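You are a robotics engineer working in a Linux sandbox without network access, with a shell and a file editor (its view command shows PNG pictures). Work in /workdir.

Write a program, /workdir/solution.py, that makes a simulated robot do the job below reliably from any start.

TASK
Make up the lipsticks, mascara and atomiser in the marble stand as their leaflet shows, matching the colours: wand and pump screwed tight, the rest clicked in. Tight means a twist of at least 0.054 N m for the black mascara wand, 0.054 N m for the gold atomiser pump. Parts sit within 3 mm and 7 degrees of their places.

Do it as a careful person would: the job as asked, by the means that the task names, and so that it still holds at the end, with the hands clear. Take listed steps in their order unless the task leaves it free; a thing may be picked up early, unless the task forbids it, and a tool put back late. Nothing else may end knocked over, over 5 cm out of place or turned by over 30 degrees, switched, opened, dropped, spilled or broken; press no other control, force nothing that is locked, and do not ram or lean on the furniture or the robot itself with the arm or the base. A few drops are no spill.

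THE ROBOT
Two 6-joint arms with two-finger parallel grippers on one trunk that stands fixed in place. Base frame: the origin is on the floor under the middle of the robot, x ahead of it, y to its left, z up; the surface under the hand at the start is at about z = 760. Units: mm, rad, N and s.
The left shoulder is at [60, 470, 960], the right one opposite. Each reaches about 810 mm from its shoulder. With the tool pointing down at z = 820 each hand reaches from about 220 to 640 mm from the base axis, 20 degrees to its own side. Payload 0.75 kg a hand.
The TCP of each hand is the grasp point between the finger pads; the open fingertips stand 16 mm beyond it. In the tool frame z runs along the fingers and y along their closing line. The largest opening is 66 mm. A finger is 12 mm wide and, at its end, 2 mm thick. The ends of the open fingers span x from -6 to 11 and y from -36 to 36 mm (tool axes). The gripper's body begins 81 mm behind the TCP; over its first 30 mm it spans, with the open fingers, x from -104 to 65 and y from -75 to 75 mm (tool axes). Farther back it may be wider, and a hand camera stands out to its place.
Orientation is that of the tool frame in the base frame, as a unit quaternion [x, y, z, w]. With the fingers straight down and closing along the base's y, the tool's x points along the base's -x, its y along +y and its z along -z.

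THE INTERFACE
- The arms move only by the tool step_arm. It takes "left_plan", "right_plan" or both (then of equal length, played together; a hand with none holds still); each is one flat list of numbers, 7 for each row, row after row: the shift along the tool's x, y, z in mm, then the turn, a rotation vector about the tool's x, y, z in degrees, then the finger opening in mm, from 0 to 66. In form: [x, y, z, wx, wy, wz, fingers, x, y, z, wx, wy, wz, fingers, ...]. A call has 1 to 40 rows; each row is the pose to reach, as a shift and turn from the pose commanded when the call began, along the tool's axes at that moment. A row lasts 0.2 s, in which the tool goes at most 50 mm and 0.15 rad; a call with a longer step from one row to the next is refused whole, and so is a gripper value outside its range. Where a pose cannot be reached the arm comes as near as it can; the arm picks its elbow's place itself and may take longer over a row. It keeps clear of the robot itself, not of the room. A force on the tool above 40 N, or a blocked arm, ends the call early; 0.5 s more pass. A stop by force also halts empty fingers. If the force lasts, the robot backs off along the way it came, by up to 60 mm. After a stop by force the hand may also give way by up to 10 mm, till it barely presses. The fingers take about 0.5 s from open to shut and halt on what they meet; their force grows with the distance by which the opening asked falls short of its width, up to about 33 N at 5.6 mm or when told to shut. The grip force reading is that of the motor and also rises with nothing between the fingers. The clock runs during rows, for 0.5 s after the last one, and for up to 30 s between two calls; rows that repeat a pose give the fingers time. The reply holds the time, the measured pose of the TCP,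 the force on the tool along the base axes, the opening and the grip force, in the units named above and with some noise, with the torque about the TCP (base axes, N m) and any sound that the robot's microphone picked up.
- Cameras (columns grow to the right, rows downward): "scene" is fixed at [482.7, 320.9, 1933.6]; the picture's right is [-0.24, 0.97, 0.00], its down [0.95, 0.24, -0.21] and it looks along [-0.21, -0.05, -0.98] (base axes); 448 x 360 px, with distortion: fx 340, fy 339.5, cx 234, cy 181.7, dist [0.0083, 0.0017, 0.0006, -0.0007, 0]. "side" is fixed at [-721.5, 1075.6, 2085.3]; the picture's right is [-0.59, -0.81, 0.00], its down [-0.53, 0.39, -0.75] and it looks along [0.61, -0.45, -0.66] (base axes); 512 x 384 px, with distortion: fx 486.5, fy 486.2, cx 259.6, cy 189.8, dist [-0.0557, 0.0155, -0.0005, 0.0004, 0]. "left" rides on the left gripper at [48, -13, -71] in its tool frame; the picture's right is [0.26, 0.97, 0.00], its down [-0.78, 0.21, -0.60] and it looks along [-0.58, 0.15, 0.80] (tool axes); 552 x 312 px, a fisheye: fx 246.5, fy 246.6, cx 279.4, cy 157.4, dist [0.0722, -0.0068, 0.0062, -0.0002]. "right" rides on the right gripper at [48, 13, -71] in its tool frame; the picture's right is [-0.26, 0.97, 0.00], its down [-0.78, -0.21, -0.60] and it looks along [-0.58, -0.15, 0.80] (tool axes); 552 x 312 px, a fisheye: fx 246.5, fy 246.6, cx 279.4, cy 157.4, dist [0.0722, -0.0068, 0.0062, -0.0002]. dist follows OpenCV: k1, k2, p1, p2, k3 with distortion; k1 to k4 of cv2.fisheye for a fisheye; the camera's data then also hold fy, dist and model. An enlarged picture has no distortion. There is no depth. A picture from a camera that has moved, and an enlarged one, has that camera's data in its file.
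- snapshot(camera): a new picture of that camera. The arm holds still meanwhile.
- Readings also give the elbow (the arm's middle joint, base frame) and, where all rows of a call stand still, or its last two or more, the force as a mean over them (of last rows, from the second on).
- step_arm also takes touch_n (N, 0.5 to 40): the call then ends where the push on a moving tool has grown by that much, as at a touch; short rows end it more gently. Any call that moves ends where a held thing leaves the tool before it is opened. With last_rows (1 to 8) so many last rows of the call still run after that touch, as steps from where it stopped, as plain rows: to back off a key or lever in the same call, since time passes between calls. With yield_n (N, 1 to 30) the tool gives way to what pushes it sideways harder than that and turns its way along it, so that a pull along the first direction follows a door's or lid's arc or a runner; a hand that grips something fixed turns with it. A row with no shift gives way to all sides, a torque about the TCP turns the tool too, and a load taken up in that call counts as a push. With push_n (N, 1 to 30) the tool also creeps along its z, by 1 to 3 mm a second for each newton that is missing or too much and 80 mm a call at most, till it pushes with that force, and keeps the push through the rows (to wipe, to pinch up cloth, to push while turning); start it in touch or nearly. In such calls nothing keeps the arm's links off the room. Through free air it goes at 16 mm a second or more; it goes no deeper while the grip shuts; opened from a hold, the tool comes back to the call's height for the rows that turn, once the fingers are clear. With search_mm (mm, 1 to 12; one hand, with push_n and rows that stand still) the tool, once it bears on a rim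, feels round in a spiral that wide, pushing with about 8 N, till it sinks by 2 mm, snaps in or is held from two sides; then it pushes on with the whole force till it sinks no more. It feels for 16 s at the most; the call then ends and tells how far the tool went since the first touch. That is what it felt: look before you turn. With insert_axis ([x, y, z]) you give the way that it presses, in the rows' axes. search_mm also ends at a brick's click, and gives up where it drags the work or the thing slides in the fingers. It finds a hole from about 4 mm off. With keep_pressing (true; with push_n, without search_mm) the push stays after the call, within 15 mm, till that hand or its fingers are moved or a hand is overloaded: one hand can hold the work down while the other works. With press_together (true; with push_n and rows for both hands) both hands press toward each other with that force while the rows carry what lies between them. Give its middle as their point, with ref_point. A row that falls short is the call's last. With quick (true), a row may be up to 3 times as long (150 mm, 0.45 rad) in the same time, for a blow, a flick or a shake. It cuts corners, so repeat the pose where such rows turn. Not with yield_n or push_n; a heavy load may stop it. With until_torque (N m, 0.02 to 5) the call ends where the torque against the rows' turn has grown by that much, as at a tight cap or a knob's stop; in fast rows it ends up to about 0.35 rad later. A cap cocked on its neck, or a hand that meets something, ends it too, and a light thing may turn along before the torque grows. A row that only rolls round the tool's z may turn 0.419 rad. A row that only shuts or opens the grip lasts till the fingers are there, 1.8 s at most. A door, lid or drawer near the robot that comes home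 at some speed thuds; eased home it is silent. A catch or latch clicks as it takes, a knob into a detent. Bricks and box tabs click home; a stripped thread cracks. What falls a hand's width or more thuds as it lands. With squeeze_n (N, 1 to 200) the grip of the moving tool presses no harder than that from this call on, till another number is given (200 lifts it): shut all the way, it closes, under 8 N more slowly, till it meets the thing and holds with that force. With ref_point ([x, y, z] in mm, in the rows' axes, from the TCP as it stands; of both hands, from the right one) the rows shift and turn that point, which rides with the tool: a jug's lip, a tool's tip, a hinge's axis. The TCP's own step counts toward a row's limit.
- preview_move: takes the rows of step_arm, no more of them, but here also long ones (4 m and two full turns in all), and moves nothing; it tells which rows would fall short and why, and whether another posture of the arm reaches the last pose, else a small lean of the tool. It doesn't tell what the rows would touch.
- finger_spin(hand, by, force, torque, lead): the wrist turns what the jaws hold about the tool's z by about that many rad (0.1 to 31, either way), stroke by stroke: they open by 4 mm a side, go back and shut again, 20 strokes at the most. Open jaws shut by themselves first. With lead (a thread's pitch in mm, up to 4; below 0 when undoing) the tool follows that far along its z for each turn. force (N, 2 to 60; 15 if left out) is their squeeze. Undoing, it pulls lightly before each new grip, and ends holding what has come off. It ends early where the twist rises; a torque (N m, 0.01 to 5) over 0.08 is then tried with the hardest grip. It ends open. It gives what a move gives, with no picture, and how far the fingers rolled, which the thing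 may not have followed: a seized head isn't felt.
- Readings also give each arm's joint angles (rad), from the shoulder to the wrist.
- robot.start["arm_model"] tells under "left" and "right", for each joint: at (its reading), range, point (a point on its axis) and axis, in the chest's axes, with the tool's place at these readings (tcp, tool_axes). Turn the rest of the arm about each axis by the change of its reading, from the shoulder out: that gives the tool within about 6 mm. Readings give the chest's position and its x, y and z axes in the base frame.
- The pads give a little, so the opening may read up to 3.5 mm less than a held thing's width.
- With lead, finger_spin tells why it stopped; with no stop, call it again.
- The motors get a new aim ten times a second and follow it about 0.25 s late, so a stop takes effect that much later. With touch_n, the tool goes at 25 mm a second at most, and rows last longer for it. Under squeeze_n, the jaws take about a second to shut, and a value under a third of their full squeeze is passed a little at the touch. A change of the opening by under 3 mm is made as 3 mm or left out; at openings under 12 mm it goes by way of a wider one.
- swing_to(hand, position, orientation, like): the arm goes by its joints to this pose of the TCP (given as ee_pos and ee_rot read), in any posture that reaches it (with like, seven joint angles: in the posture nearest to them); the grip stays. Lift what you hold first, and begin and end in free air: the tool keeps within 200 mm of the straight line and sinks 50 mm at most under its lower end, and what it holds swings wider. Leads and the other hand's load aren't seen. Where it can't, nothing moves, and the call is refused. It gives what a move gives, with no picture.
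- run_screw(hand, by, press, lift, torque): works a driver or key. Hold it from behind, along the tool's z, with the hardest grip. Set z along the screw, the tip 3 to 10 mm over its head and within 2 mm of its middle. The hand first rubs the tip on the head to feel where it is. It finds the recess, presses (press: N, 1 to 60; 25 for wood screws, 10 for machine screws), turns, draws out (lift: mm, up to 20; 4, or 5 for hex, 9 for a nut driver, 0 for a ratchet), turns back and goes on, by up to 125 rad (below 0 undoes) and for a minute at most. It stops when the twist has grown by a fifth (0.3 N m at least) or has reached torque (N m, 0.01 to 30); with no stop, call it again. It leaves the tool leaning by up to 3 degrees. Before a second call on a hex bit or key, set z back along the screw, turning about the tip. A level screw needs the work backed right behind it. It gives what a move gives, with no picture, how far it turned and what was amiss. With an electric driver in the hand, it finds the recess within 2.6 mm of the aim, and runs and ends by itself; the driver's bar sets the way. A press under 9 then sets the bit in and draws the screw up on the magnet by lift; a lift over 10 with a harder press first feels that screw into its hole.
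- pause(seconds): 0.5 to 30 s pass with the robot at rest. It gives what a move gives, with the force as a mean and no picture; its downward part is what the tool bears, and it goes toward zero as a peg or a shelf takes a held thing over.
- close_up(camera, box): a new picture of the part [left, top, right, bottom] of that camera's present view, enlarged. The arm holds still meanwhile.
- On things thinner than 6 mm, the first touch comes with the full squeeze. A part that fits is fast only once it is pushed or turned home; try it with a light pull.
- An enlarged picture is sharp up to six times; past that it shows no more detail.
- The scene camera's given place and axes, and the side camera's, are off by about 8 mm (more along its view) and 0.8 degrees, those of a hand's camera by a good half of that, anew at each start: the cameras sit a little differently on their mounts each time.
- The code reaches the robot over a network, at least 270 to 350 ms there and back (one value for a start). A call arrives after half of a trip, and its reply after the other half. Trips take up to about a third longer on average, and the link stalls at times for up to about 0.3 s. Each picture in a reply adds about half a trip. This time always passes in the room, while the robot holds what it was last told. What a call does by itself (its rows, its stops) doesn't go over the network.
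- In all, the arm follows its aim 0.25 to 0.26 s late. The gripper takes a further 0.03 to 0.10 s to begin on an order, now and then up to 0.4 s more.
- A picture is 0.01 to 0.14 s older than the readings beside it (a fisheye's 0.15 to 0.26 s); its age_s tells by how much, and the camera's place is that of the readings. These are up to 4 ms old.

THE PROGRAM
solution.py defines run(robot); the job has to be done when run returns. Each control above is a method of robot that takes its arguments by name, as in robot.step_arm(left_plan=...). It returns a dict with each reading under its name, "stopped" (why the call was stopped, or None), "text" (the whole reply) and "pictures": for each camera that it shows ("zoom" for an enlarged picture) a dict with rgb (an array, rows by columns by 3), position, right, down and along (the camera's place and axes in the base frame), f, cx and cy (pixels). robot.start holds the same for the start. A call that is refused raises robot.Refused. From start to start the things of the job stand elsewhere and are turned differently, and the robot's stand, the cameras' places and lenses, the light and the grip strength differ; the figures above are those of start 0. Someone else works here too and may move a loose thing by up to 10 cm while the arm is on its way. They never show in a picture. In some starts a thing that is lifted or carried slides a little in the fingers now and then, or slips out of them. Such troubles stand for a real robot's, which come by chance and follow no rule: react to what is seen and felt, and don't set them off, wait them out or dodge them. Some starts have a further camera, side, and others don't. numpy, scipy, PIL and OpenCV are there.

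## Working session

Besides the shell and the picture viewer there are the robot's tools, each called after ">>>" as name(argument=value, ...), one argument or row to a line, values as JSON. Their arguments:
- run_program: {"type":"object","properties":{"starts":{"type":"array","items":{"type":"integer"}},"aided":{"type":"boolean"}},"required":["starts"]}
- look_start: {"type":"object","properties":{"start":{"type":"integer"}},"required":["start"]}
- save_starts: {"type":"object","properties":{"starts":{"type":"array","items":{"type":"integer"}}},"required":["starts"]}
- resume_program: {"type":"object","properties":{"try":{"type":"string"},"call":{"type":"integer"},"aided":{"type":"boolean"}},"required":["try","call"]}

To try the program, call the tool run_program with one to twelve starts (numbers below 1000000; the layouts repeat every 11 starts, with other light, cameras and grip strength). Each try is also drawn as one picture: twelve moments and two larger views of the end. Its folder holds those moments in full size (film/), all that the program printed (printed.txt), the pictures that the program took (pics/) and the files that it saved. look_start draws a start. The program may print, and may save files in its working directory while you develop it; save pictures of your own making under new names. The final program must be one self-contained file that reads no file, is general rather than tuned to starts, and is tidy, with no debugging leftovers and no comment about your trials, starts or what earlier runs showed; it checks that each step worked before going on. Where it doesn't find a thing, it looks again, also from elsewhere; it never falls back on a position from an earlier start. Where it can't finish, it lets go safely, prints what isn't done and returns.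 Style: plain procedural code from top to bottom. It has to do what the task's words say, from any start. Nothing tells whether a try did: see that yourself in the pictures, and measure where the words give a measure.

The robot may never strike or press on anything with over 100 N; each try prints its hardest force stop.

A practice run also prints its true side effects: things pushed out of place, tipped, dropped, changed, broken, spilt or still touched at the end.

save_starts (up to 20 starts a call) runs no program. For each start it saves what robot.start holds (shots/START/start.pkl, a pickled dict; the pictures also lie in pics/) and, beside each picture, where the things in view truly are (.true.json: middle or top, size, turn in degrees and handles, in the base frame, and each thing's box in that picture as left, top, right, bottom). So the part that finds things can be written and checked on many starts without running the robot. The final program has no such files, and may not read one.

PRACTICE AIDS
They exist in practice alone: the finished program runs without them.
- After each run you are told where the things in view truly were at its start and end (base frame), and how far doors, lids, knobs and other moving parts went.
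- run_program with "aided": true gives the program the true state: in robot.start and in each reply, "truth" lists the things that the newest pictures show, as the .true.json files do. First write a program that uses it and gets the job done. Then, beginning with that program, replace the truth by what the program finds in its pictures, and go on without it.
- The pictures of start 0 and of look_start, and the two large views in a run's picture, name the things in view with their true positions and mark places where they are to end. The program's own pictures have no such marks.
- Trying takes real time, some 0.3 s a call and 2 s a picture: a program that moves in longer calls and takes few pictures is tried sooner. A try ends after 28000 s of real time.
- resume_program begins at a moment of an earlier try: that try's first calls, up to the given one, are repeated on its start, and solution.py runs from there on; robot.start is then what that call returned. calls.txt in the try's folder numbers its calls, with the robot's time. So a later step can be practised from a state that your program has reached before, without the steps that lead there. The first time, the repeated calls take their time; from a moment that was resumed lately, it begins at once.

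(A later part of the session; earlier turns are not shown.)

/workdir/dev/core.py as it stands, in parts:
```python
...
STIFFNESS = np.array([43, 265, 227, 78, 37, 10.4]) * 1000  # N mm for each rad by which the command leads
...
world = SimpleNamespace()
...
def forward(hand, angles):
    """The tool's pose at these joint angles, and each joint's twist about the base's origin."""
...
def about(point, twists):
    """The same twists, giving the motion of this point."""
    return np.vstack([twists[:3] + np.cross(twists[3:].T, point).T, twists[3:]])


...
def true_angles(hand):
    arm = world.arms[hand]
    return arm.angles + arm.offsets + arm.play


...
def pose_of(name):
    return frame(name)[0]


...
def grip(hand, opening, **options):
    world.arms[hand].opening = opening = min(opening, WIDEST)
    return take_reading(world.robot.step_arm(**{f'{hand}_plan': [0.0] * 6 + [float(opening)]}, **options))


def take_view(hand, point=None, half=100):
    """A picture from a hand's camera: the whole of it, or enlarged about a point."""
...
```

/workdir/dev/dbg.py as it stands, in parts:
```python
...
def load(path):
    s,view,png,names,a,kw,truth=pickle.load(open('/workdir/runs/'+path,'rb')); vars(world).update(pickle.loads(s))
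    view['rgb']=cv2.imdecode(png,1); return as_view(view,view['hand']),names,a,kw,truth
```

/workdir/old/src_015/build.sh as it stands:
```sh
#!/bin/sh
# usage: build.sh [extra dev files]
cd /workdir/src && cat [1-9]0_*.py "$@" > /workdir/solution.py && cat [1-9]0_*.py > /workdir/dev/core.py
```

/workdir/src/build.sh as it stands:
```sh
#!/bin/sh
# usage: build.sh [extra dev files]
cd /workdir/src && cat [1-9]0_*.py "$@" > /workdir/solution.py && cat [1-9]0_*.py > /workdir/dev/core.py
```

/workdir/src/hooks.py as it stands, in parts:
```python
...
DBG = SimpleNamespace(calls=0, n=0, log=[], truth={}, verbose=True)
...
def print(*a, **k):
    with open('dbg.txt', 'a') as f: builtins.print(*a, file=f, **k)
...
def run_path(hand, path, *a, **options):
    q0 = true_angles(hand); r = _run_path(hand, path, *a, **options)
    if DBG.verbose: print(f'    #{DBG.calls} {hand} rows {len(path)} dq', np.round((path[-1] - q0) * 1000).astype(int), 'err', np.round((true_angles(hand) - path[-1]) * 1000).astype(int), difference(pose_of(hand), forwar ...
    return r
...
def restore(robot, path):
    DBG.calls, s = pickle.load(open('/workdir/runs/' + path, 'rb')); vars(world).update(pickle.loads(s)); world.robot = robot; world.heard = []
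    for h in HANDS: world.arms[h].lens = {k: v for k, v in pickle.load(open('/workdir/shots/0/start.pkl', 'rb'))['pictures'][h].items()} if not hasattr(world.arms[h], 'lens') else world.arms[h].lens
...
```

```bash
cd /workdir/src; cat 50_motion.py 60_steps.py
```

```text
# ---------------------------------------------------------------- moving

def set_up(robot):
    start = robot.start
    chest = np.eye(4)
    chest[:3, :3], chest[:3, 3] = np.transpose(start['chest axes']), start['chest position']
    world.robot, world.arms, world.places, world.cov, world.heard = robot, {}, {}, np.zeros((TERMS, TERMS)), []
    for hand in HANDS:
        model = start['arm_model'][hand]
        axes = np.array(model['axis'])[JOINTS] @ chest[:3, :3].T
        world.arms[hand] = SimpleNamespace(
            axes=axes / np.linalg.norm(axes, axis=1, keepdims=True), points=carry(chest, np.array(model['point'])[JOINTS]),
            zero=np.array(model['at'])[JOINTS], limits=np.array(model['range'])[JOINTS],
            tool=chest @ rigid(model['tcp'], turn_of(np.transpose(model['tool_axes']))), mount=rigid(*MOUNTS[hand]),
            angles=np.array(start[f'{hand}_joint angles'])[JOINTS], offsets=np.zeros(6), play=np.zeros(6),
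            lead=np.zeros(6), gap=start[f'{hand}_finger_gap'], opening=WIDEST,
            lens={key: start['pictures'][hand][key] for key in ('model', 'dist', 'f', 'fy', 'cx', 'cy')})
        doubt(hand, OFFSET_SPREAD)
        doubt(hand + ' play', PLAY_SPREAD)
    for name in ('block', 'stand'):
        put(name, 'table', upright((0, 0, -2000)), np.ones(6))  # out of the way until it is found
    for name, pocket in POCKETS.items():
        put(name, 'block', upright(pocket), (0.3, 0.3, 0.2, .005, .005, .01))


def read_angles(hand, reply):
    """The joints' readings, refined by the reading of the tool's pose, which is finer."""
    angles, weights = np.array(reply[f'{hand}_joint angles'])[JOINTS], 1 / np.array([.1, .1, .1, .001, .001, .001])
    pose, twists = forward(hand, angles)
    read = rigid(reply[f'{hand}_ee_pos'], Rotation.from_quat(reply[f'{hand}_ee_rot']).as_rotvec())
    rows = about(pose[:3, 3], twists) * weights[:, None]
    return angles + np.linalg.solve(rows.T @ rows + np.eye(6) / .0007 ** 2, rows.T @ (difference(read, pose) * weights))


def take_reading(reply):
    """Notes the arms' readings. What is known of a joint's error fades as the joint moves."""
    world.heard += [word for line in reply['text'].splitlines() if line.startswith('heard:')
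                    for word in line.replace(',', ' ').split()[1:]]
    for hand, arm in world.arms.items():
        angles = read_angles(hand, reply)
        moved = np.abs(angles - arm.angles)
        kept = np.exp(-moved / 0.03)
        slot = SLOTS[hand + ' play']
        world.cov[slot, :] *= kept[:, None]
        world.cov[:, slot] *= kept
        world.cov[slot, slot] += np.diag((1 - kept ** 2) * PLAY_SPREAD ** 2 + 0.0002 ** 2 * (moved.max() > 0.001))
        world.cov[SLOTS[hand], SLOTS[hand]] += np.eye(6) * 0.001 ** 2 * moved.max()
        arm.angles, arm.play, arm.gap = angles, arm.play * kept, reply[f'{hand}_finger_gap']
    return reply


def joints_for(hand, goal, near=None):
    """The joint angles for a tool pose, with the wrist bent the usual way, or None where it is out of easy reach."""
    angles, miss = solve_joints(hand, goal, true_angles(hand) if near is None else near)
    if angles[4] < 0:
        angles[3:] = angles[3] + np.pi, -angles[4], angles[5] + np.pi
    angles[[3, 5]] = (angles[[3, 5]] + np.pi) % (2 * np.pi) - np.pi
    low, high = world.arms[hand].limits.T
    within = np.all(angles > low + 0.15) and np.all(angles < high - 0.15)
    return angles if miss < 0.5 and within and angles[2] > ELBOW_BENT else None


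def run_path(hand, path, strains=None, touching=False, **options):
    """Sends the arm through these true joint angles.

    Each joint's command leads it by what friction holds it back, and by its strain: the joints are springs, so that
    makes the tool press. In free air a joint that has gone some way is taken to trail by just its friction.
    """
    arm = world.arms[hand]
    start, readings = true_angles(hand), arm.angles
    origin = inverse(forward(hand, readings - SAG + arm.lead)[0])
    aim, lead, run, rows = start.copy(), arm.lead.clip(-FRICTION, FRICTION), np.zeros(6), [np.zeros(6)]
    for angles, strain in zip(path, strains or [0] * len(path)):
        way = np.where(np.abs(angles - aim) > 0.002, angles - aim, 0)
        aim, run = aim + way, np.where(way * run < 0, way, run + way)
        lead = np.where(way != 0, np.sign(way) * FRICTION, lead)
        command = readings + aim - start - SAG + lead + strain
        step = origin @ forward(hand, command)[0]
        row = np.r_[step[:3, 3], np.degrees(turn_of(step))]
        jump = row - rows[-1]
        pieces = 1 + int(max(np.linalg.norm(jump[:3]) / 48, np.linalg.norm(jump[3:]) / 8.2))
        rows += [row - jump * k / pieces for k in reversed(range(pieces))]
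    plan = [value for row in rows[1:] + rows[-1:] for value in (*row.tolist(), float(arm.opening))]
    reply = take_reading(world.robot.step_arm(**{f'{hand}_plan': plan}, **options))
    arm.lead = command + SAG - arm.angles
    if reply['stopped']:
        arm.lead = np.zeros(6)
    elif not touching:
        arm.lead = np.where(np.abs(run) > 0.006, lead, arm.lead.clip(-FRICTION, FRICTION))
    return reply


def move(hand, *goals, speed=25.0, **options):
    """Moves the tool along straight lines through the goals, at about speed mm a row."""
    angles, path = true_angles(hand), []
    for goal in goals:
        start, target = forward(hand, angles)[0], joints_for(hand, goal, angles)
        if target is None:
            raise Trouble(f'the {hand} hand cannot reach {goal[:3, 3].round()}')
        way = difference(goal, start)
        turn = max(np.linalg.norm(way[3:]), np.abs(target - angles).max())
        count = 1 + int(max(np.linalg.norm(way[:3]) / speed, turn / 0.075))
        for share in 0.5 - 0.5 * np.cos(np.pi * np.arange(1, count + 1) / count):
            between = angles + (target - angles) * share
            pose = forward(hand, between)[0]
            pose[:3, 3] = start[:3, 3] + way[:3] * share
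            path.append(solve_joints(hand, pose, between)[0])
        angles = target
    for first in range(0, len(path), 30):
        reply = run_path(hand, path[first:first + 30], **options)
        if reply['stopped']:
            break
    return reply


def settle(hand, goal, point, tolerance, tries=5):
    """Comes down onto the goal anew until this point of the tool is within tolerance of where it should be.

    The joints stick, so small corrections don't take; but the same approach ends alike each time.
    """
    for _ in range(tries):
        error = carry(goal, point) - carry(pose_of(hand), point)
        if np.linalg.norm(error * [1, 1, 0.4]) < tolerance:
            return True
        angles = joints_for(hand, goal)
        if angles is None:
            return False
        back = solve_joints(hand, raised(goal, 12), angles)[0] - angles
        back[0] = np.copysign(0.008, world.arms[hand].lead[0]) * -1
        run_path(hand, [angles + back * share for share in (1, 1, 0.6, 0.3, 0)])
    return False


def push(hand, force, point):
    """Presses down through this point with a force that grows from nothing."""
    strain = about(point, forward(hand, true_angles(hand))[1])[2] * -force / STIFFNESS
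    shares = np.linspace(0, 1, 2 + int(force / 4))[1:]
    return run_path(hand, [true_angles(hand)] * len(shares), [strain * share for share in shares], touching=True)


def grip(hand, opening, **options):
    world.arms[hand].opening = opening = min(opening, WIDEST)
    return take_reading(world.robot.step_arm(**{f'{hand}_plan': [0.0] * 6 + [float(opening)]}, **options))


def take_view(hand, point=None, half=100):
    """A picture from a hand's camera: the whole of it, or enlarged about a point."""
    if point is None:
        return as_view(world.robot.snapshot(camera=hand)['pictures'][hand], hand)
    pixel = project(world.arms[hand].lens, carry(inverse(camera_of(hand)), point))
    middle = np.clip(pixel, half, np.subtract(PICTURE_SIZE, half)).round().astype(int)
    box = [*(middle - half).tolist(), *(middle + half).tolist()]
    return as_view(world.robot.close_up(camera=hand, box=box)['pictures']['zoom'], hand)


# ---------------------------------------------------------------- looking

LOOKOUTS = {'right': ((370, -95, 965), (345, -20, 930)), 'left': ((420, 180, 950), (380, 110, 920))}
FIXTURES = {'right': 'block', 'left': 'stand'}


def scenery():
    return [name for fixture in ('block', 'stand') if pose_of(fixture)[2, 3] > 0 for name in group(fixture)]


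def survey():
    for hand in HANDS:
        move(hand, pointing(LOOKOUTS[hand][0]), speed=30)
    for hand in HANDS:
        views = []
        for opening in (66, 44, 22):
            grip(hand, opening)
            views.append((take_view(hand), world.arms[hand].gap))
        calibrate_mount(hand, views)
        grip(hand, 66)
        if not find_fixture(take_view(hand), FIXTURES[hand]):
            raise Trouble(f'no {FIXTURES[hand]}')
    for hand in HANDS:
        move(hand, pointing(LOOKOUTS[hand][1], 0.5 if hand == 'right' else -0.5))
        view = take_view(hand)
        fit(view, group(FIXTURES[hand]), spread=10)
        fit(view, scenery(), spread=20)
        move(hand, pointing(LOOKOUTS[hand][0]))


def middle_of(name):
    return carry(pose_of(name), (0, 0, SHAPES[name][-1].top / 2))


def observe(hand, name, point=None, spread=6, half=100):
    """Takes a picture and corrects the belief by it. Gives the share of the named thing's outline that it shows."""
    view = take_view(hand, point, half)
    return fit(view, [*(other for other in scenery() if other != name), name], spread)[name]


# ---------------------------------------------------------------- taking and setting down

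PAD = np.array([2.5, 0, TIP_Z - 6])  # the point between the pads that is put on a part's axis
GRIP_HEIGHTS = {'case': 32, 'refill': 39, 'cover': 33, 'barrel': 48, 'neck': 18, 'wand': 78, 'flask': 43, 'pump': 65,
                'teal cover': 17}
TRAVEL_Z = 902.0  # the height of the tool at which it, and a standing part in it, clear all that stands about
PARKS = {'right': pointing((330, -220, 935), 0.5), 'left': pointing((370, 300, 935), -0.3)}


def kind(name):
    return name if name == 'teal cover' else name.split()[-1]


def aloft(tool):
    return raised(tool, max(0, TRAVEL_Z - tool[2, 3]))


def park(hand):
    move(hand, aloft(pose_of(hand)), PARKS[hand])


def heading_of(tool):
    return np.arctan2(tool[1, 2] - tool[1, 0], tool[0, 2] - tool[0, 0])


def width_at(name, height=None):
    return 2 * next(prism.half[0] for prism in SHAPES[name] if prism.top >= (height or GRIP_HEIGHTS[kind(name)]))


def hold(name, yaw, tilt, roll=0.0):
    """The tool's pose in the frame of a part that it holds."""
    return pointing((0, 0, GRIP_HEIGHTS[kind(name)]), yaw, tilt) @ rigid(turn=(0, 0, roll)) @ rigid(-PAD)


def choose_hold(hand, name, tilts):
    part, options = pose_of(name), []
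    for tilt in np.radians(tilts):
        for yaw in np.radians(np.arange(0, 360, 30 if SHAPES[name][0].round else 90)):
            tool = part @ hold(name, yaw, tilt)
            angles = joints_for(hand, tool)
            if angles is not None and angles[4] > 0.3 and joints_for(hand, aloft(tool)) is not None:
                room = clearance(tool, width_at(name) + 14, [name])
                facing = np.cos(yaw + yaw_of(part) - (0.5 if hand == 'right' else -0.3))
                options.append((min(room, 5) + facing - 6 * tilt + min(angles[2], 1.0) * 4, yaw, tilt))
    if not options:
        raise Trouble(f'the {name} is out of reach')
    print('grasp', name, hand, np.round(max(options), 2))
    return hold(name, *max(options)[1:])


def choose_spot():
    """A free place on the table that both hands reach, well back from its edge."""
    spots = np.array([(x, y, TABLE_Z + 5) for x in range(280, 400, 10) for y in range(-60, 170, 10)], float)
    room = np.minimum(distance_to('block', spots), distance_to('stand', spots))
    right, left = (np.linalg.norm(spots[:, :2] - world.arms[hand].points[1, :2], axis=1) for hand in ('right', 'left'))
    cost = 10 * (45 - room).clip(0) + 5 * (right - 590).clip(0) + 5 * (left - 555).clip(0) - spots[:, 0]
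    return spots[cost.argmin()] - (0, 0, 5)


def grasp(hand, name, held):
    """Comes down over a part and shuts the fingers on it."""
    height = carry(held, PAD)[2]
    width = width_at(name, height)
    world.arms[hand].opening = width + 14

    def goal(above):
        return raised(pose_of(name) @ held, above)

    move(hand, aloft(pose_of(hand)), aloft(goal(45)), goal(45))
    view = take_view(hand)
    fit(view, scenery(), spread=6)
    if name not in scenery():
        fit(view, [name], spread=15)
    top = SHAPES[name][-1].top - height + 12
    move(hand, goal(top), speed=10)
    observe(hand, name, spread=3)
    settle(hand, goal(top), PAD, 1.5)
    move(hand, goal(0), speed=6)
    settle(hand, goal(0), PAD, 1.2, tries=3)
    print('at grasp', difference(goal(0), pose_of(hand)))
    grip(hand, 0)
    if abs(world.arms[hand].gap - width + 1.5) > 4:
        raise Trouble(f'the {hand} hand missed the {name}')


def lift(hand, name, height=50):
    fixture = next((fixture for fixture in ('block', 'stand') if name in group(fixture)), None)
    put(name, hand, inverse(pose_of(hand)) @ pose_of(name), (1, 1, 1, .03, .03, .03), GRIP_HEIGHTS[kind(name)])
    if fixture:
        doubt(fixture, (1, 1, 0, 0, 0, .005))
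    move(hand, raised(pose_of(hand), 12), speed=4)
    move(hand, raised(pose_of(hand), height), speed=15)
    fit(take_view(hand, middle_of(name)), [name], spread=8)
    print('in hand', world.places[name][1][:3, 3], world.arms[hand].gap)


def tool_for(name, part):
    """The tool pose that brings a held part to this pose."""
    return part @ inverse(world.places[name][1])


def set_down(hand, name, spot):
    options = []
    for heading in np.radians(np.arange(0, 121, 15)):
        yaw = yaw_of(pose_of(name)) + heading - heading_of(pose_of(hand))
        tool = tool_for(name, upright(spot, yaw))
        if joints_for(hand, tool) is not None and joints_for(hand, aloft(tool)) is not None:
            options.append((min(clearance(tool, width_at(name) + 14, [name]), 5) + np.cos(heading - 1), yaw))
    part = upright(spot, max(options)[1])
    move(hand, aloft(pose_of(hand)), aloft(tool_for(name, part)), raised(tool_for(name, part), 20))
    doubt(name, (1, 0.3, 2, .01, .03, .01), GRIP_HEIGHTS[kind(name)])
    observe(hand, name)
    move(hand, raised(tool_for(name, part), -1.5), speed=4, touching=True)
    print('set down', difference(part, pose_of(name)))
    standing = upright((*pose_of(name)[:2, 3], 0), yaw_of(pose_of(name)))
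    grip(hand, width_at(name) + 14)
    put(name, 'table', standing, (2, 2, 0.1, .002, .002, .05))
    move(hand, raised(pose_of(hand), 45), speed=10)
    view = take_view(hand)
    fit(view, scenery())
    fit(view, [name], spread=8)
    park(hand)


# ---------------------------------------------------------------- putting the parts together

# For each part, in the leaflet's order: what takes it, where along that, and the heights of its foot there when it
# is home and when it meets the mouth.
SEATS = {'red case': ('stand', -90, 12, 34), 'purple case': ('stand', -30, 12, 34), 'barrel': ('stand', 30, 12, 34),
         'flask': ('stand', 90, 12, 34), 'red refill': ('red case', 0, 16, 38), 'purple refill': ('purple case', 0, 16, 38),
         'red cover': ('red refill', 0, 22, 60), 'purple cover': ('purple refill', 0, 22, 60), 'neck': ('barrel', 0, 52, 60),
         'wand': ('neck', 0, -40, 20), 'pump': ('flask', 0, 8, 62), 'teal cover': ('pump', 0, 58, 73)}


def seat_pose(name, height, yaw=0.0):
    holder, along = SEATS[name][:2]
    return pose_of(holder) @ upright((along, 0, height), yaw)


def foot_of(name):
    """Where the part's foot is, from the axis of its seat."""
    return carry(inverse(seat_pose(name, 0)), pose_of(name)[:3, 3])


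def facing_yaw(hand, name):
    """The held part's turn on its seat at which the fingers stand in line with the row of sockets."""
    across = yaw_of(pose_of('stand')) - np.copysign(np.pi / 2, np.sin(yaw_of(pose_of('stand'))))
    yaw = across - heading_of(pose_of(hand)) + yaw_of(pose_of(name)) - yaw_of(seat_pose(name, 0))
    return yaw if SHAPES[name][0].round else np.round(yaw / (np.pi / 2)) * np.pi / 2


def bring_over(hand, name, yaw):
    entry = SEATS[name][3]
    top = max(pose_of(part)[2, 3] + SHAPES[part][-1].top for part in group('stand')) + 25
    over = tool_for(name, seat_pose(name, entry + 22, yaw))
    move(hand, raised(pose_of(hand), max(0, top - pose_of(name)[2, 3])),
         raised(over, max(0, top - seat_pose(name, entry + 22)[2, 3])), over)
    doubt(name, (1, 0.3, 2, .01, .03, .01), GRIP_HEIGHTS[kind(name)])
    observe(hand, name)


def lower(hand, name, yaw, end, look):
    """Lowers the held part into its seat in short steps, drawing back and aiming anew whenever it meets something."""
    level, random = SEATS[name][3], np.random.default_rng(0)

    def over(height, aside=(0, 0)):
        return tool_for(name, seat_pose(name, height, yaw) @ rigid((*aside, 0)))

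    for attempt in range(10):
        aside = random.normal(0, 0.7, 2) * (attempt > 2)
        move(hand, over(level + 5), speed=6)
        look()
        if level == SEATS[name][3]:
            settle(hand, over(level + 3, aside), world.places[name][1][:3, 3], 0.8)
        print('  aimed', name, foot_of(name), np.degrees(lean_of(pose_of(name))).round(1))
        stride = 5
        while level > end + 2.5:
            move(hand, over(max(level - stride, end - 1), aside), speed=3, touching=True)
            print('  lowered', foot_of(name))
            if foot_of(name)[2] > max(level - stride / 2, end + 2.5):
                break
            level, stride, aside = foot_of(name)[2], 9, (0, 0)
        else:
            return
        if SEATS[name][0] == 'stand' and level < SEATS[name][3] - 3:
            return  # it has entered, and slides down by itself once it is let go
    raise Trouble(f'the {name} does not go in')


def click_in(hand, name):
    """Presses the held part home. Tells whether it was heard to click."""
    for force in (12, 22, 30):
        if 'snap' not in world.heard:
            push(hand, force, pose_of(name)[:3, 3])
            print('  pushed', force, foot_of(name), world.heard)
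    run_path(hand, [true_angles(hand)] * 2, touching=True)
    return 'snap' in world.heard


def let_go(hand, name, height):
    holder, along = SEATS[name][:2]
    yaw = yaw_of(inverse(pose_of(holder)) @ pose_of(name))
    grip(hand, world.arms[hand].gap + 16)
    put(name, holder, upright((along, 0, height), yaw), (0.3, 0.3, 2, .01, .01, .02))
    doubt('stand', (0.7, 0.7, 0, 0, 0, .004))
    move(hand, raised(pose_of(hand), 12), speed=4)
    move(hand, raised(pose_of(hand), 38), speed=15)
    observe(hand, name)
    print('seated', name, foot_of(name), truth_of(name))


def insert(name):
    hand, (holder, _, home, _) = 'left', SEATS[name]
    yaw = facing_yaw(hand, name)

    def look():
        doubt(name, (0.5, 0.2, 0.5, .005, .015, .005), GRIP_HEIGHTS[kind(name)])
        observe(hand, name, middle_of(name), spread=4)

    bring_over(hand, name, yaw)
    mark('hover ' + name)
    world.heard.clear()
    lower(hand, name, yaw, home + (0 if holder == 'stand' else 1.5), look)
    if holder != 'stand':
        click_in(hand, name)
    let_go(hand, name, home)


def bearing(hand, place):
    x, y = place[:2] - world.arms[hand].points[1, :2]
    return np.arctan2(y, x)


def slant_options(hand, name, part, tilt):
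    """The ways to hold a long part at this pose with the tool slanting and its camera on top: cost, heading, joints."""
    options = []
    for swerve in np.radians(np.arange(-45, 46, 7.5)):
        heading = bearing(hand, part[:3, 3]) + swerve
        tool = part @ hold(name, heading - yaw_of(part), tilt, np.pi)
        low = joints_for(hand, tool)
        high = None if low is None else joints_for(hand, raised(tool, 80), low)
        if high is not None and min(low[4], high[4]) > 0.3 and np.abs(high - low).max() < 1 and high[2] > 0.75:
            room = clearance(tool, width_at(name) + 14, [name])
            if room > 3:
                options.append((-min(room, 10) / 10 - min(low[4], high[4], 0.5) - 3 * min(high[2], 1), heading, low))
    return options


def plan_transfer(name):
    """The wand and the pump don't stand by themselves, so one hand has to reach both places, by slanting the tool.

    Gives that hand, its hold, and the part's turn on its seat.
    """
    start, end = pose_of(name), seat_pose(name, SEATS[name][2])
    for tilt in np.radians(np.arange(30, 76, 5)):
        for hand in HANDS:
            outward = 1 if hand == 'right' else -1
            plans = [(cost + more + 0.3 * np.abs(first - last).max() - 0.3 * outward * there, here, there)
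                     for cost, here, first in slant_options(hand, name, start, tilt)
                     for more, there, last in slant_options(hand, name, end, tilt)]
            if plans:
                _, here, there = min(plans)
                print('transfer', name, hand, np.degrees([tilt, here, there]))
                return hand, hold(name, here - yaw_of(start), tilt, np.pi), there - here + yaw_of(start) - yaw_of(end)
    raise Trouble(f'neither hand reaches both the {name} and its seat')


def watch(hand, point):
    """Brings a hand's camera to where it sees this point from the side."""
    heading = bearing(hand, point)
    world.arms[hand].opening = WIDEST
    for distance in range(190, 400, 20):
        tool = pointing((*(point[:2] - distance * np.array([np.cos(heading), np.sin(heading)])), 915), heading, 0.4)
        angles = joints_for(hand, tool)
        if angles is not None and angles[2] > 0.8:
            return move(hand, aloft(pose_of(hand)), tool)
    raise Trouble(f'the {hand} hand cannot look at the stand')


def thread_in(name):
    hand, held, yaw = plan_transfer(name)
    other = HANDS[hand == 'left']
    park(other)
    grasp(hand, name, held)
    lift(hand, name, 65)
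    mark('lifted ' + name)
    bring_over(hand, name, yaw)
    watch(other, seat_pose(name, 0)[:3, 3])
    observe(other, name)

    def look():
        doubt(name, (0.5, 0.2, 0.5, .005, .015, .005), GRIP_HEIGHTS[kind(name)])
        observe(other, name, carry(pose_of(name), (0, 0, 25)), spread=4, half=70)
        observe(hand, name, middle_of(name), spread=3)

    look()
    mark('hover ' + name)
    return hand, yaw, look
```

```bash
cd /workdir/src; cat hooks.py x1.py x2.py; cat ../dev/dbg.py ../dev/tl.py ../dev/t4.py
```

```text
# ---- development hooks
import pickle, os, time, inspect
np.set_printoptions(suppress=True, linewidth=220, precision=2)
DBG = SimpleNamespace(calls=0, n=0, log=[], truth={}, verbose=True)
import builtins, traceback
def print(*a, **k):
    with open('dbg.txt', 'a') as f: builtins.print(*a, file=f, **k)
class Proxy:
    def __init__(self, robot): self._r = robot; self.start = robot.start; self.Refused = robot.Refused
    def __getattr__(self, k):
        f = getattr(self._r, k)
        def g(**kw):
            r = f(**kw); DBG.calls += 1
            for t in r.get('truth', []) or []:
                o = DBG.truth.get(t['name'])
                if o and any(w in t['name'] for w in ('red ', 'purple ', 'mascara', 'atomiser', 'marble', 'block')) and np.linalg.norm(np.subtract(o['centre'], t['centre'])) > 6 and not any(w in t['name'] for w in getattr(DBG, 'current', '-').split()[-1:]): print('   !!! MOVED #%d' % DBG.calls, t['name'], o['centre'], o['yaw'], '->', t['centre'], t['yaw'], t['tilt'])
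                DBG.truth[t['name']] = t
            if 'left_ee_pos' in r: DBG.last = r
            DBG.log.append((DBG.calls, k, kw, {a: b for a, b in r.items() if a != 'pictures'}))
            if r.get('stopped') or any(w in r['text'] for w in ('click', 'thud', 'crack', 'sound', 'hear')): print('   #%d %s TEXT' % (DBG.calls, k), [l[:110] for l in r['text'].split('\n') if not l.startswith(('left_', 'right_', 'chest', 'clock', 'left joints', 'right joints'))])
            return r
        return g
def draw(view, names, k=2):
    e = expected_edges(view, names)
    im = cv2.resize(view['rgb'][:, :, ::-1], None, fx=k, fy=k, interpolation=cv2.INTER_CUBIC)
    if len(e.pixels):
        off, st = find_edges(view, e.pixels, e.normals, 1.5 * view['zoom'])
        for uv, r, s in zip(e.pixels, off, st):
            cv2.circle(im, tuple(np.round(((uv + .5) * k - .5) * 16).astype(int).tolist()), 14, (0, 255, 0) if abs(r) < 0.6 * view['zoom'] and s > 2.5 else (255, 0, 255), -1, cv2.LINE_AA, 4)
    return im
def state():
    return pickle.dumps({k: v for k, v in vars(world).items() if k != 'robot'})
_fit = fit
def fit(view, names, *a, **kw):
    DBG.n += 1
    os.makedirs('fits', exist_ok=True)
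    pickle.dump((state(), {k: v for k, v in view.items() if k not in ('smooth', 'rgb')}, cv2.imencode('.png', view['rgb'])[1], names, a, kw, dict(DBG.truth)), open(f'fits/{DBG.n:03d}.pkl', 'wb'))
    before = inverse(pose_of(view['hand'])) @ pose_of(names[-1])
    s = _fit(view, names, *a, **kw)
    d = inverse(before) @ inverse(pose_of(view['hand'])) @ pose_of(names[-1])
    print(f'  fit {DBG.n} #{DBG.calls} {view["hand"]} z{view["zoom"]:.1f} {names[-1]}({len(names)}) all {s["all"]:.2f} own {s[names[-1]]:.2f} moved', d[:3, 3], np.degrees(turn_of(d)))
    cv2.imwrite(f'fits/{DBG.n:03d}.jpg', draw(view, names, 2 if view['zoom'] < 1.1 else 1.3))
    return s
_run_path = run_path
def run_path(hand, path, *a, **options):
    q0 = true_angles(hand); r = _run_path(hand, path, *a, **options)
    if DBG.verbose: print(f'    #{DBG.calls} {hand} rows {len(path)} dq', np.round((path[-1] - q0) * 1000).astype(int), 'err', np.round((true_angles(hand) - path[-1]) * 1000).astype(int), difference(pose_of(hand), forward(hand, path[-1])[0])[:3].round(1), 'F', r[hand + '_ft_force'], 'f', '')
    return r
def truth_of(name):
    ws = {'teal cover': ['atomiser', 'cover']}.get(name, name.split())
    return [(t['centre'], t['tilt']) for n, t in DBG.truth.items() if all(w in n for w in ws)][:1]
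def versus(name, ref):
    a, b = truth_of(name), truth_of(ref)
    return ('belief', (middle_of(name) - middle_of(ref)).round(1), np.degrees(lean_of(pose_of(name))).round(1), 'truth', np.subtract(a[0][0], b[0][0]), a[0][1], b[0][1]) if a and b else ()
def mark(tag):
    pickle.dump((DBG.calls, state()), open(f'state_{DBG.calls}.pkl', 'wb')); print('== MARK', tag, 'call', DBG.calls)
def restore(robot, path):
    DBG.calls, s = pickle.load(open('/workdir/runs/' + path, 'rb')); vars(world).update(pickle.loads(s)); world.robot = robot; world.heard = []
    for h in HANDS: world.arms[h].lens = {k: v for k, v in pickle.load(open('/workdir/shots/0/start.pkl', 'rb'))['pictures'][h].items()} if not hasattr(world.arms[h], 'lens') else world.arms[h].lens
def run(robot):
    try: experiment(Proxy(robot))
    except Exception as e: print(traceback.format_exc()); builtins.print('EXC', repr(e))
    finally: pickle.dump(DBG.log, open('log.pkl', 'wb'))
def experiment(robot):
    DBG.verbose = False
    set_up(robot); survey(); mark('surveyed')
    for name in list(SEATS)[:9]:
        DBG.current = name
        grasp('right', name, choose_hold('right', name, (15, 25, 35, 45))); lift('right', name)
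        set_down('right', name, choose_spot())
        grasp('left', name, choose_hold('left', name, (0,))); lift('left', name)
        insert(name); park('left'); mark('done ' + name)
def tw(): t=DBG.truth['black mascara wand']; return t['centre'],t['yaw'],t['tilt'],{k:v for k,v in t.items() if k not in ('name','centre','yaw','tilt','size','box')}
def experiment(robot):
    DBG.verbose = False; DBG.current='wand'
    restore(robot,'022_start2/state_441.pkl')
    name,hand,other='wand','left','right'
    for i in range(7):
        r=take_reading(robot.finger_spin(hand=hand,by=3.0,force=15,lead=2.0))
        print(i,[l for l in r['text'].split('\n') if not l.startswith(('left_','right_','chest'))],r['left_ee_pos'],r['left_finger_gap'],r['left_ft_torque'],r['left_joint angles'][6])
        take_view(hand); print('   ',tw())
import core, pickle, time, sys, json, glob
from core import *
np.set_printoptions(suppress=True, linewidth=200, precision=2)
def draw(view,names,k=2):
    e=expected_edges(view,names)
    im=cv2.resize(view['rgb'][:,:,::-1],None,fx=k,fy=k,interpolation=cv2.INTER_CUBIC)
    if len(e.pixels):
        off,st=find_edges(view,e.pixels,e.normals,1.5*view['zoom'])
        for uv,r,s in zip(e.pixels,off,st):
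            cv2.circle(im,tuple(np.round(((uv+.5)*k-.5)*16).astype(int).tolist()),14,(0,255,0) if abs(r)<0.6*view['zoom'] and s>2.5 else (255,0,255),-1,cv2.LINE_AA,4)
    return im
def tile(ims,c,path='/tmp/m.png'):
    H=max(i.shape[0] for i in ims);W=max(i.shape[1] for i in ims)
    ims=[np.pad(i,((0,H-i.shape[0]),(0,W-i.shape[1]),(0,0))) for i in ims]; ims+=[ims[0]*0]*(-len(ims)%c)
    cv2.imwrite(path,np.vstack([np.hstack(ims[r:r+c]) for r in range(0,len(ims),c)]))
def load(path):
    s,view,png,names,a,kw,truth=pickle.load(open('/workdir/runs/'+path,'rb')); vars(world).update(pickle.loads(s))
    view['rgb']=cv2.imdecode(png,1); return as_view(view,view['hand']),names,a,kw,truth
import sys, cv2, numpy as np
# tl.py cols width files...
c,W=int(sys.argv[1]),int(sys.argv[2]); ims=[]
for f in sys.argv[3:]:
    i=cv2.imread(f); i=cv2.resize(i,(W,int(i.shape[0]*W/i.shape[1])),interpolation=cv2.INTER_AREA); cv2.putText(i,f[-22:],(4,14),0,.45,(0,255,255),1); ims.append(i)
ims+=[ims[0][:1]*0]*(-len(ims)%c); rows=[]
for r in range(0,len(ims),c):
    H=max(i.shape[0] for i in ims[r:r+c]); rows.append(np.hstack([np.pad(i,((0,H-i.shape[0]),(0,0),(0,0))) for i in ims[r:r+c]]))
cv2.imwrite('/tmp/m.png',np.vstack(rows))
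from dbg import *
def layout(s,done=9):
    S=pickle.load(open(f'../shots/{s}/start.pkl','rb')); set_up(SimpleNamespace(start=S))
    d=json.load(open(f'../shots/{s}/pics/000_scene.true.json')); T={t['name']:t for t in [v for v in d.values() if isinstance(v,list)][0]}
    for n,k in (('stand','marble stand'),('block','refill block')): put(n,'table',upright((*T[k]['centre'][:2],0),np.radians(T[k]['yaw'])),np.ones(6))
    seats={'red case': ('stand', -90, 12), 'purple case': ('stand', -30, 12), 'barrel': ('stand', 30, 12),'flask': ('stand', 90, 12), 'red refill': ('red case', 0, 16), 'purple refill': ('purple case', 0, 16),'red cover': ('red refill', 0, 22), 'purple cover': ('purple refill', 0, 22), 'neck': ('barrel', 0, 52),'wand':('barrel',0,12)}
    for n in list(seats)[:done]: put(n,seats[n][0],upright((seats[n][1],0,seats[n][2])),np.ones(6))
def ik(hand,tool):
    best=None; p=carry(tool,(0,0,-200))-world.arms[hand].points[1]
    w=np.arctan2(p[1],p[0])*(1 if hand=='right' else -1); out=[]
    for q in ([w,.3,1.3,0,1.4,0],[w,.3,1.3,1.4,.8,-1.4],[w,.3,1.3,-1.4,.8,1.4],[w,.3,1.3,0,-.6,0],[w,.3,1.3,0,.6,3],[w,.3,1.3,0,-.6,3]):
        a=joints_for(hand,tool,np.array(q,float))
        if a is not None and not any(np.abs(a-b).max()<.01 for b in out): out.append(a)
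    return sorted(out,key=lambda a:abs(a[3]))
if __name__=='__main__':
  for name,h,done in (('wand',56,9),('pump',51,10)):
    for s in range(11):
        layout(s,done); print(name,s,pose_of(name)[:2,3],end=': ')
        for roll in (0,np.pi):
          for tilt in (50,65,80):
            o=[]
            for yaw in range(-30,100,10):
                tool=upright(pose_of(name)[:3,3])@pointing((0,0,h),np.radians(yaw),np.radians(tilt))@rigid(turn=(0,0,roll))@rigid(-PAD)
                a=ik('right',tool)
                if a: o.append((round(clearance(tool,33,[name]),1),yaw,round(a[0][4],1)))
            print(f'r{roll:.0f}t{tilt}',tuple(map(float,max(o))) if o else None,end=' ')
        print()
```

```bash
cd /workdir/runs; ls; cat 023_start2/dbg.txt | cut -c1-420; ls 023_start2 023_start2/pics | head -40; tail -20 023_start2/calls.txt | cut -c1-200
```

```text
002_start1
003_start5
004_start1
005_start1
005_start2
006_start1
006_start2
006_start3
007_start1
007_start4
008_start0
009_start0
010_start0
011_start0
012_start0
013_start0
014_start0
014_start1
014_start2
015_start0
015_start1
015_start2
016_start2
017_start2
018_start2
019_start3
019_start4
019_start5
019_start6
020_start2
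021_start2
022_start2
023_start2
0 ['clock: 871.3', 'fingers rolled: 3.002', 'strokes: 3'] [474.0, 197.7, 874.6] 31.9 [-0.05, -0.06, 0.08] -1.178
    ([471.0, 193.0, 834.0], 139.0, 0, {'foot_top_z': [789.0, 879.0]})
1 ['clock: 887.4', 'fingers rolled: 3.002', 'strokes: 2'] [473.2, 197.8, 874.9] 31.9 [-0.07, -0.03, 0.08] -2.079
    ([471.0, 193.0, 833.0], -32.0, 0, {'foot_top_z': [788.0, 878.0]})
2 ['clock: 977.4', 'fingers rolled: 1.676', 'strokes: 4'] [470.8, 195.8, 851.6] 65.8 [-0.05, -0.06, -0.06] -3.06
    ([471.0, 193.0, 833.0], -122.0, 0, {'foot_top_z': [788.0, 878.0]})
3 ['clock: 1046.7', 'fingers rolled: 0.942', 'strokes: 3'] [470.9, 192.6, 831.0] 65.5 [-0.02, 0.06, 0.03] -3.06
    ([471.0, 193.0, 833.0], -171.0, 0, {'foot_top_z': [788.0, 878.0]})
   #450 finger_spin TEXT ['fingers rolled: 0.0', 'strokes: 0', 'stopped: the grip shut on nothing']
4 ['clock: 1100.4', 'fingers rolled: 0.0', 'strokes: 0', 'stopped: the grip shut on nothing'] [473.6, 195.1, 815.8] 19.4 [-0.02, -0.07, -0.02] -0.541
    ([471.0, 193.0, 833.0], -169.0, 0, {'foot_top_z': [788.0, 878.0]})
   #452 finger_spin TEXT ['fingers rolled: 0.297', 'strokes: 3', 'stopped: it turns too hard, or the strokes slip, at about 0.62 N m']
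5 ['clock: 1138.0', 'fingers rolled: 0.297', 'strokes: 3', 'stopped: it turns too hard, or the strokes slip, at about 0.62 N m'] [474.4, 187.5, 821.6] 65.8 [-0.05, -0.03, -0.07] -0.833
    ([471.0, 193.0, 833.0], -174.0, 0, {'foot_top_z': [788.0, 878.0]})
   #454 finger_spin TEXT ['stopped: the force on the tool changed by as much as was asked; the commanded pose is now the measured one', 'fingers rolled: 0.14', 'strokes: 1']
6 ['clock: 1173.9', 'stopped: the force on the tool changed by as much as was asked; the commanded pose is now the measured one', 'fingers rolled: 0.14', 'strokes: 1'] [478.5, 186.9, 835.6] 65.8 [-0.15, -0.14, -0.03] -1.801
    ([471.0, 193.0, 833.0], -171.0, 0, {'foot_top_z': [788.0, 878.0]})
023_start2:
calls.txt
dbg.txt
film
film.png
log.pkl
pics
printed.txt
solution.py

023_start2/pics:
502_left.json
502_left.png
504_left.json
504_left.png
507_left.json
507_left.png
510_left.json
510_left.png
512_left.json
512_left.png
515_left.json
515_left.png
517_left.json
517_left.png
436 848.8 s step_arm
437 849.1 s snapshot
438 851.0 s step_arm
439 851.3 s snapshot
440 853.7 s step_arm
441 855.0 s step_arm
442 871.3 s finger_spin
443 871.6 s snapshot
444 887.4 s finger_spin
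445 887.7 s snapshot
446 977.4 s finger_spin
447 977.7 s snapshot
448 1046.7 s finger_spin
449 1047.0 s snapshot
450 1100.4 s finger_spin
451 1100.8 s snapshot
452 1138.0 s finger_spin
453 1138.4 s snapshot
454 1173.9 s finger_spin
455 1174.2 s snapshot
```

```bash
cd /workdir; cat shots/0/pics/000_scene.true.json | python3 -c "
import json,sys
d=json.load(sys.stdin)
for k,v in d.items():
    if isinstance(v,list):
        for t in v: print({a:b for a,b in t.items() if a!='box'})
    else: print(k,v)
"
```

```text
time_s 0.0
{'name': 'marble stand', 'centre': [481.0, 190.0, 777.0], 'size': [240.0, 64.0, 34.0], 'yaw': -119.0, 'tilt': 0, 'foot_top_z': [760.0, 794.0]}
{'name': 'red lipstick case', 'centre': [383.0, -138.0, 784.0], 'size': [24.0, 24.0, 38.0], 'yaw': -71.0, 'tilt': 0, 'foot_top_z': [765.0, 803.0]}
{'name': 'purple lipstick case', 'centre': [455.0, 9.0, 784.0], 'size': [24.0, 24.0, 38.0], 'yaw': -71.0, 'tilt': 0, 'foot_top_z': [765.0, 803.0]}
{'name': 'black mascara barrel', 'centre': [474.0, -46.0, 795.0], 'size': [20.0, 20.0, 60.0], 'yaw': -71.0, 'tilt': 0, 'foot_top_z': [765.0, 825.0]}
{'name': 'teal atomiser flask', 'centre': [456.0, -174.0, 796.0], 'size': [28.0, 28.0, 62.0], 'yaw': -71.0, 'tilt': 0, 'foot_top_z': [765.0, 827.0]}
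{'name': 'red lipstick refill', 'centre': [419.0, -64.0, 795.0], 'size': [16.0, 16.0, 60.0], 'yaw': -71.0, 'tilt': 0, 'foot_top_z': [765.0, 825.0]}
{'name': 'purple lipstick refill', 'centre': [364.0, -83.0, 795.0], 'size': [16.0, 16.0, 60.0], 'yaw': -71.0, 'tilt': 0, 'foot_top_z': [765.0, 825.0]}
{'name': 'red lipstick cover', 'centre': [345.0, -28.0, 786.0], 'size': [23.0, 23.0, 43.0], 'yaw': -71.0, 'tilt': 0, 'foot_top_z': [765.0, 808.0]}
{'name': 'purple lipstick cover', 'centre': [400.0, -9.0, 786.0], 'size': [23.0, 23.0, 43.0], 'yaw': -71.0, 'tilt': 0, 'foot_top_z': [765.0, 808.0]}
{'name': 'white mascara neck', 'centre': [401.0, -193.0, 775.0], 'size': [15.0, 15.0, 20.0], 'yaw': -71.0, 'tilt': 0, 'foot_top_z': [765.0, 785.0]}
{'name': 'black mascara wand', 'centre': [492.0, -100.0, 825.0], 'size': [21.0, 21.0, 90.0], 'yaw': -71.0, 'tilt': 0, 'foot_top_z': [780.0, 870.0]}
{'name': 'gold atomiser pump', 'centre': [511.0, -155.0, 820.0], 'size': [21.0, 21.0, 73.0], 'yaw': -71.0, 'tilt': 0, 'foot_top_z': [784.0, 857.0]}
{'name': 'teal atomiser cover', 'centre': [438.0, -119.0, 776.0], 'size': [21.0, 21.0, 22.0], 'yaw': -71.0, 'tilt': 0, 'foot_top_z': [765.0, 787.0]}
{'name': 'refill block', 'centre': [430.0, -91.0, 794.0], 'size': [224.0, 170.0, 68.0], 'yaw': -71.0, 'tilt': 0, 'foot_top_z': [760.0, 828.0]}
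```

```bash
cd /workdir/src; cat > x2.py <<'EOF'
def tw(): t=DBG.truth['black mascara wand']; return t['centre'],t['yaw'],t['tilt']
def roll(hand, by, force=0, point=None):
    start = true_angles(hand)
    strain = about(pose_of(hand)[:3, 3], forward(hand, start)[1])[2] * -force / STIFFNESS
    count = 1 + int(abs(by) / 0.14)
    return run_path(hand, [start + np.eye(6)[5] * by * k / count for k in range(1, count + 1)], [strain] * count, touching=True)
def experiment(robot):
    DBG.verbose = False; DBG.current='wand'
    restore(robot,'022_start2/state_441.pkl')
    name,hand,other='wand','left','right'
    arm=world.arms[hand]
    sign=np.sign(forward(hand,true_angles(hand))[1][3:,5]@pose_of(hand)[:3,2]); print('sign',sign,arm.limits[5],arm.angles)
    total=0
    for stroke,sq in enumerate((6,6,6,10,15)):
        grip(hand, 31)
        roll(hand, -sign*1.9-arm.angles[5])
        r=grip(hand, 0, squeeze_n=sq); take_view(hand); print('stroke',stroke,sq,'gap',arm.gap,r['left_gripper_force'],tw())
        for k in range(10 if stroke<3 else 3):
            r=roll(hand, sign*0.38, 3); total+=.38
            if k%3==2 or stroke>1: take_view(hand)
            print(f'  {total:.2f} q {arm.angles[5]:.3f} lead {arm.lead[5]*1000:.1f} T',r['left_ft_torque'],'F',r['left_ft_force'],'pos',r['left_ee_pos'],tw() if k%3==2 or stroke>1 else '')
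EOF
./build.sh hooks.py x2.py
```

```text
(no output)
```

>>> resume_program(
  try="022_start2",
  call=441,
  aided=true,
)

```text
start 2: the program ran to its end; ended at 883 s after 19 calls; force stops 0; side effects: none; picture: runs/024_start2/film.png
truly, at the start (base frame, mm): marble stand middle [462.0, 220.0, 777.0], turned -71.0 degrees; red lipstick case middle [368.0, -98.0, 784.0], turned -101.0 degrees; purple lipstick case middle [504.0, -7.0, 784.0], turned -101.0 degrees; black mascara barrel middle [493.0, -64.0, 795.0], turned -101.0 degrees; teal atomiser flask middle [413.0, -166.0, 796.0], turned -101.0 degrees; red lipstick refill middle [436.0, -53.0, 795.0], turned -101.0 degrees; purple lipstick refill middle [379.0, -41.0, 795.0], turned -101.0 degrees; red lipstick cover middle [390.0, 16.0, 786.0], turned -101.0 degrees; purple lipstick cover middle [447.0, 4.0, 786.0], turned -101.0 degrees; white mascara neck middle [357.0, -155.0, 775.0], turned -101.0 degrees; black mascara wand middle [482.0, -121.0, 825.0], turned -101.0 degrees; gold atomiser pump middle [470.0, -178.0, 820.0], turned -101.0 degrees; teal atomiser cover middle [425.0, -110.0, 776.0], turned -101.0 degrees; refill block middle [432.0, -81.0, 794.0], turned -101.0 degrees; eye pencil middle [719.0, 82.0, 835.0], turned -89.0 degrees
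truly, at the end (base frame, mm): marble stand middle [462.0, 221.0, 777.0], turned -71.0 degrees; red lipstick case middle [433.0, 307.0, 791.0], turned 19.0 degrees; purple lipstick case middle [452.0, 249.0, 791.0], turned -71.0 degrees; black mascara barrel middle [471.0, 193.0, 802.0], turned 17.0 degrees; teal atomiser flask middle [490.0, 136.0, 803.0], turned 19.0 degrees; red lipstick cover middle [433.0, 307.0, 832.0], turned -5.0 degrees; purple lipstick cover middle [452.0, 249.0, 832.0], turned -49.0 degrees; white mascara neck middle [471.0, 193.0, 834.0], turned -6.0 degrees; black mascara wand middle [471.0, 193.0, 834.0], turned 93.0 degrees; gold atomiser pump middle [469.0, -180.0, 820.0], turned -100.0 degrees; teal atomiser cover middle [423.0, -113.0, 776.0], turned -100.0 degrees; refill block middle [430.0, -85.0, 794.0], turned -100.0 degrees; slim lipstick cap middle [736.0, 157.0, 828.0], turned 170.0 degrees; lipstick cap middle [737.0, 181.0, 816.0], turned 172.0 degrees; eye pencil middle [719.0, 82.0, 835.0], turned -89.0 degrees; lipstick cap middle [738.0, 206.0, 806.0], turned 174.0 degrees
EXC Refused('plan must be a list of 7 to 280 entries')
```

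```bash
cat /workdir/runs/024_start2/dbg.txt | cut -c1-200
```

```text
sign -1.0 [-3.05  3.05] [0.58 0.6  1.31 0.02 1.26 0.22]
stroke 0 6 gap 20.3 6.0 ([471.0, 193.0, 835.0], -51.0, 1)
  0.38 q 1.518 lead -2.1 T [-0.05, -0.01, 0.05] F [-3.4, 1.8, 3.3] pos [472.8, 197.5, 871.3] 
  0.76 q 1.141 lead -6.5 T [-0.05, 0.01, 0.07] F [-2.3, 2.4, 3.8] pos [473.3, 197.6, 871.1] 
  1.14 q 0.759 lead -2.1 T [0.0, 0.03, 0.05] F [-2.6, 1.3, 4.7] pos [473.5, 197.4, 871.0] ([471.0, 194.0, 835.0], -116.0, 1)
  1.52 q 0.382 lead -6.9 T [-0.06, -0.06, 0.1] F [-3.8, 1.6, 3.6] pos [473.8, 196.9, 870.8] 
  1.90 q 0.003 lead -5.5 T [0.04, 0.01, 0.05] F [-3.1, 1.1, 5.1] pos [473.5, 196.7, 870.7] 
  2.28 q -0.377 lead -3.5 T [0.04, 0.04, 0.0] F [-1.4, 1.2, 4.5] pos [473.4, 196.2, 870.4] ([471.0, 194.0, 835.0], 179.0, 1)
  2.66 q -0.754 lead -7.0 T [-0.04, -0.02, 0.08] F [-4.5, 1.8, 5.0] pos [473.8, 196.0, 870.3] 
  3.04 q -1.134 lead -3.8 T [0.0, -0.06, 0.07] F [-3.8, 1.5, 5.0] pos [473.7, 195.8, 870.1] 
  3.42 q -1.513 lead -4.9 T [0.03, -0.03, 0.07] F [-4.1, 1.4, 4.5] pos [473.5, 195.6, 870.0] ([472.0, 193.0, 834.0], 115.0, 1)
  3.80 q -1.895 lead -1.9 T [-0.02, -0.02, 0.07] F [-3.7, 1.8, 7.1] pos [473.6, 195.7, 869.8] 
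Traceback (most recent call last):
  File "solution.py", line 1158, in run
    try: experiment(Proxy(robot))
         ~~~~~~~~~~^^^^^^^^^^^^^^
  File "solution.py", line 1176, in experiment
    roll(hand, -sign*1.9-arm.angles[5])
    ~~~~^^^^^^^^^^^^^^^^^^^^^^^^^^^^^^^
  File "solution.py", line 1166, in roll
    return run_path(hand, [start + np.eye(6)[5] * by * k / count for k in range(1, count + 1)], [strain] * count, touching=True)
  File "solution.py", line 1143, in run_path
    q0 = true_angles(hand); r = _run_path(hand, path, *a, **options)
                                ~~~~~~~~~^^^^^^^^^^^^^^^^^^^^^^^^^^^
  File "solution.py", line 686, in run_path
    reply = take_reading(world.robot.step_arm(**{f'{hand}_plan': plan}, **options))
                         ~~~~~~~~~~~~~~~~~~~~^^^^^^^^^^^^^^^^^^^^^^^^^^^^^^^^^^^^^
  File "solution.py", line 1110, in g
    r = f(**kw); DBG.calls += 1
Refused: plan must be a list of 7 to 280 entries
```

```bash
cd /workdir/src; python3 - <<'EOF'
s=open('x2.py').read()
s=s.replace("        roll(hand, -sign*1.9-arm.angles[5])\n","        roll(hand, (-sign*1.9-arm.angles[5])/2); roll(hand, -sign*1.9-arm.angles[5])\n")
s=s.replace("(6,6,6,10,15)","(6,6,6,10,15,22,200)")
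open('x2.py','w').write(s)
EOF
./build.sh hooks.py x2.py
```

```text
(no output)
```

>>> resume_program(
  try="022_start2",
  call=441,
  aided=true,
)

```text
start 2: the program ran to its end; ended at 1016 s after 105 calls; force stops 0; side effects: none; picture: runs/025_start2/film.png
truly, at the start (base frame, mm): marble stand middle [462.0, 220.0, 777.0], turned -71.0 degrees; red lipstick case middle [368.0, -98.0, 784.0], turned -101.0 degrees; purple lipstick case middle [504.0, -7.0, 784.0], turned -101.0 degrees; black mascara barrel middle [493.0, -64.0, 795.0], turned -101.0 degrees; teal atomiser flask middle [413.0, -166.0, 796.0], turned -101.0 degrees; red lipstick refill middle [436.0, -53.0, 795.0], turned -101.0 degrees; purple lipstick refill middle [379.0, -41.0, 795.0], turned -101.0 degrees; red lipstick cover middle [390.0, 16.0, 786.0], turned -101.0 degrees; purple lipstick cover middle [447.0, 4.0, 786.0], turned -101.0 degrees; white mascara neck middle [357.0, -155.0, 775.0], turned -101.0 degrees; black mascara wand middle [482.0, -121.0, 825.0], turned -101.0 degrees; gold atomiser pump middle [470.0, -178.0, 820.0], turned -101.0 degrees; teal atomiser cover middle [425.0, -110.0, 776.0], turned -101.0 degrees; refill block middle [432.0, -81.0, 794.0], turned -101.0 degrees; eye pencil middle [719.0, 82.0, 835.0], turned -89.0 degrees
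truly, at the end (base frame, mm): marble stand middle [463.0, 219.0, 777.0], turned -71.0 degrees; red lipstick case middle [433.0, 304.0, 791.0], turned 19.0 degrees; purple lipstick case middle [453.0, 247.0, 791.0], turned -71.0 degrees; black mascara barrel middle [472.0, 191.0, 802.0], turned 19.0 degrees; teal atomiser flask middle [492.0, 134.0, 803.0], turned 19.0 degrees; red lipstick cover middle [433.0, 304.0, 832.0], turned -5.0 degrees; purple lipstick cover middle [453.0, 247.0, 832.0], turned -49.0 degrees; black mascara wand middle [472.0, 191.0, 832.0], turned 67.0 degrees; gold atomiser pump middle [469.0, -180.0, 820.0], turned -100.0 degrees; teal atomiser cover middle [423.0, -113.0, 776.0], turned -100.0 degrees; refill block middle [430.0, -85.0, 794.0], turned -100.0 degrees
```

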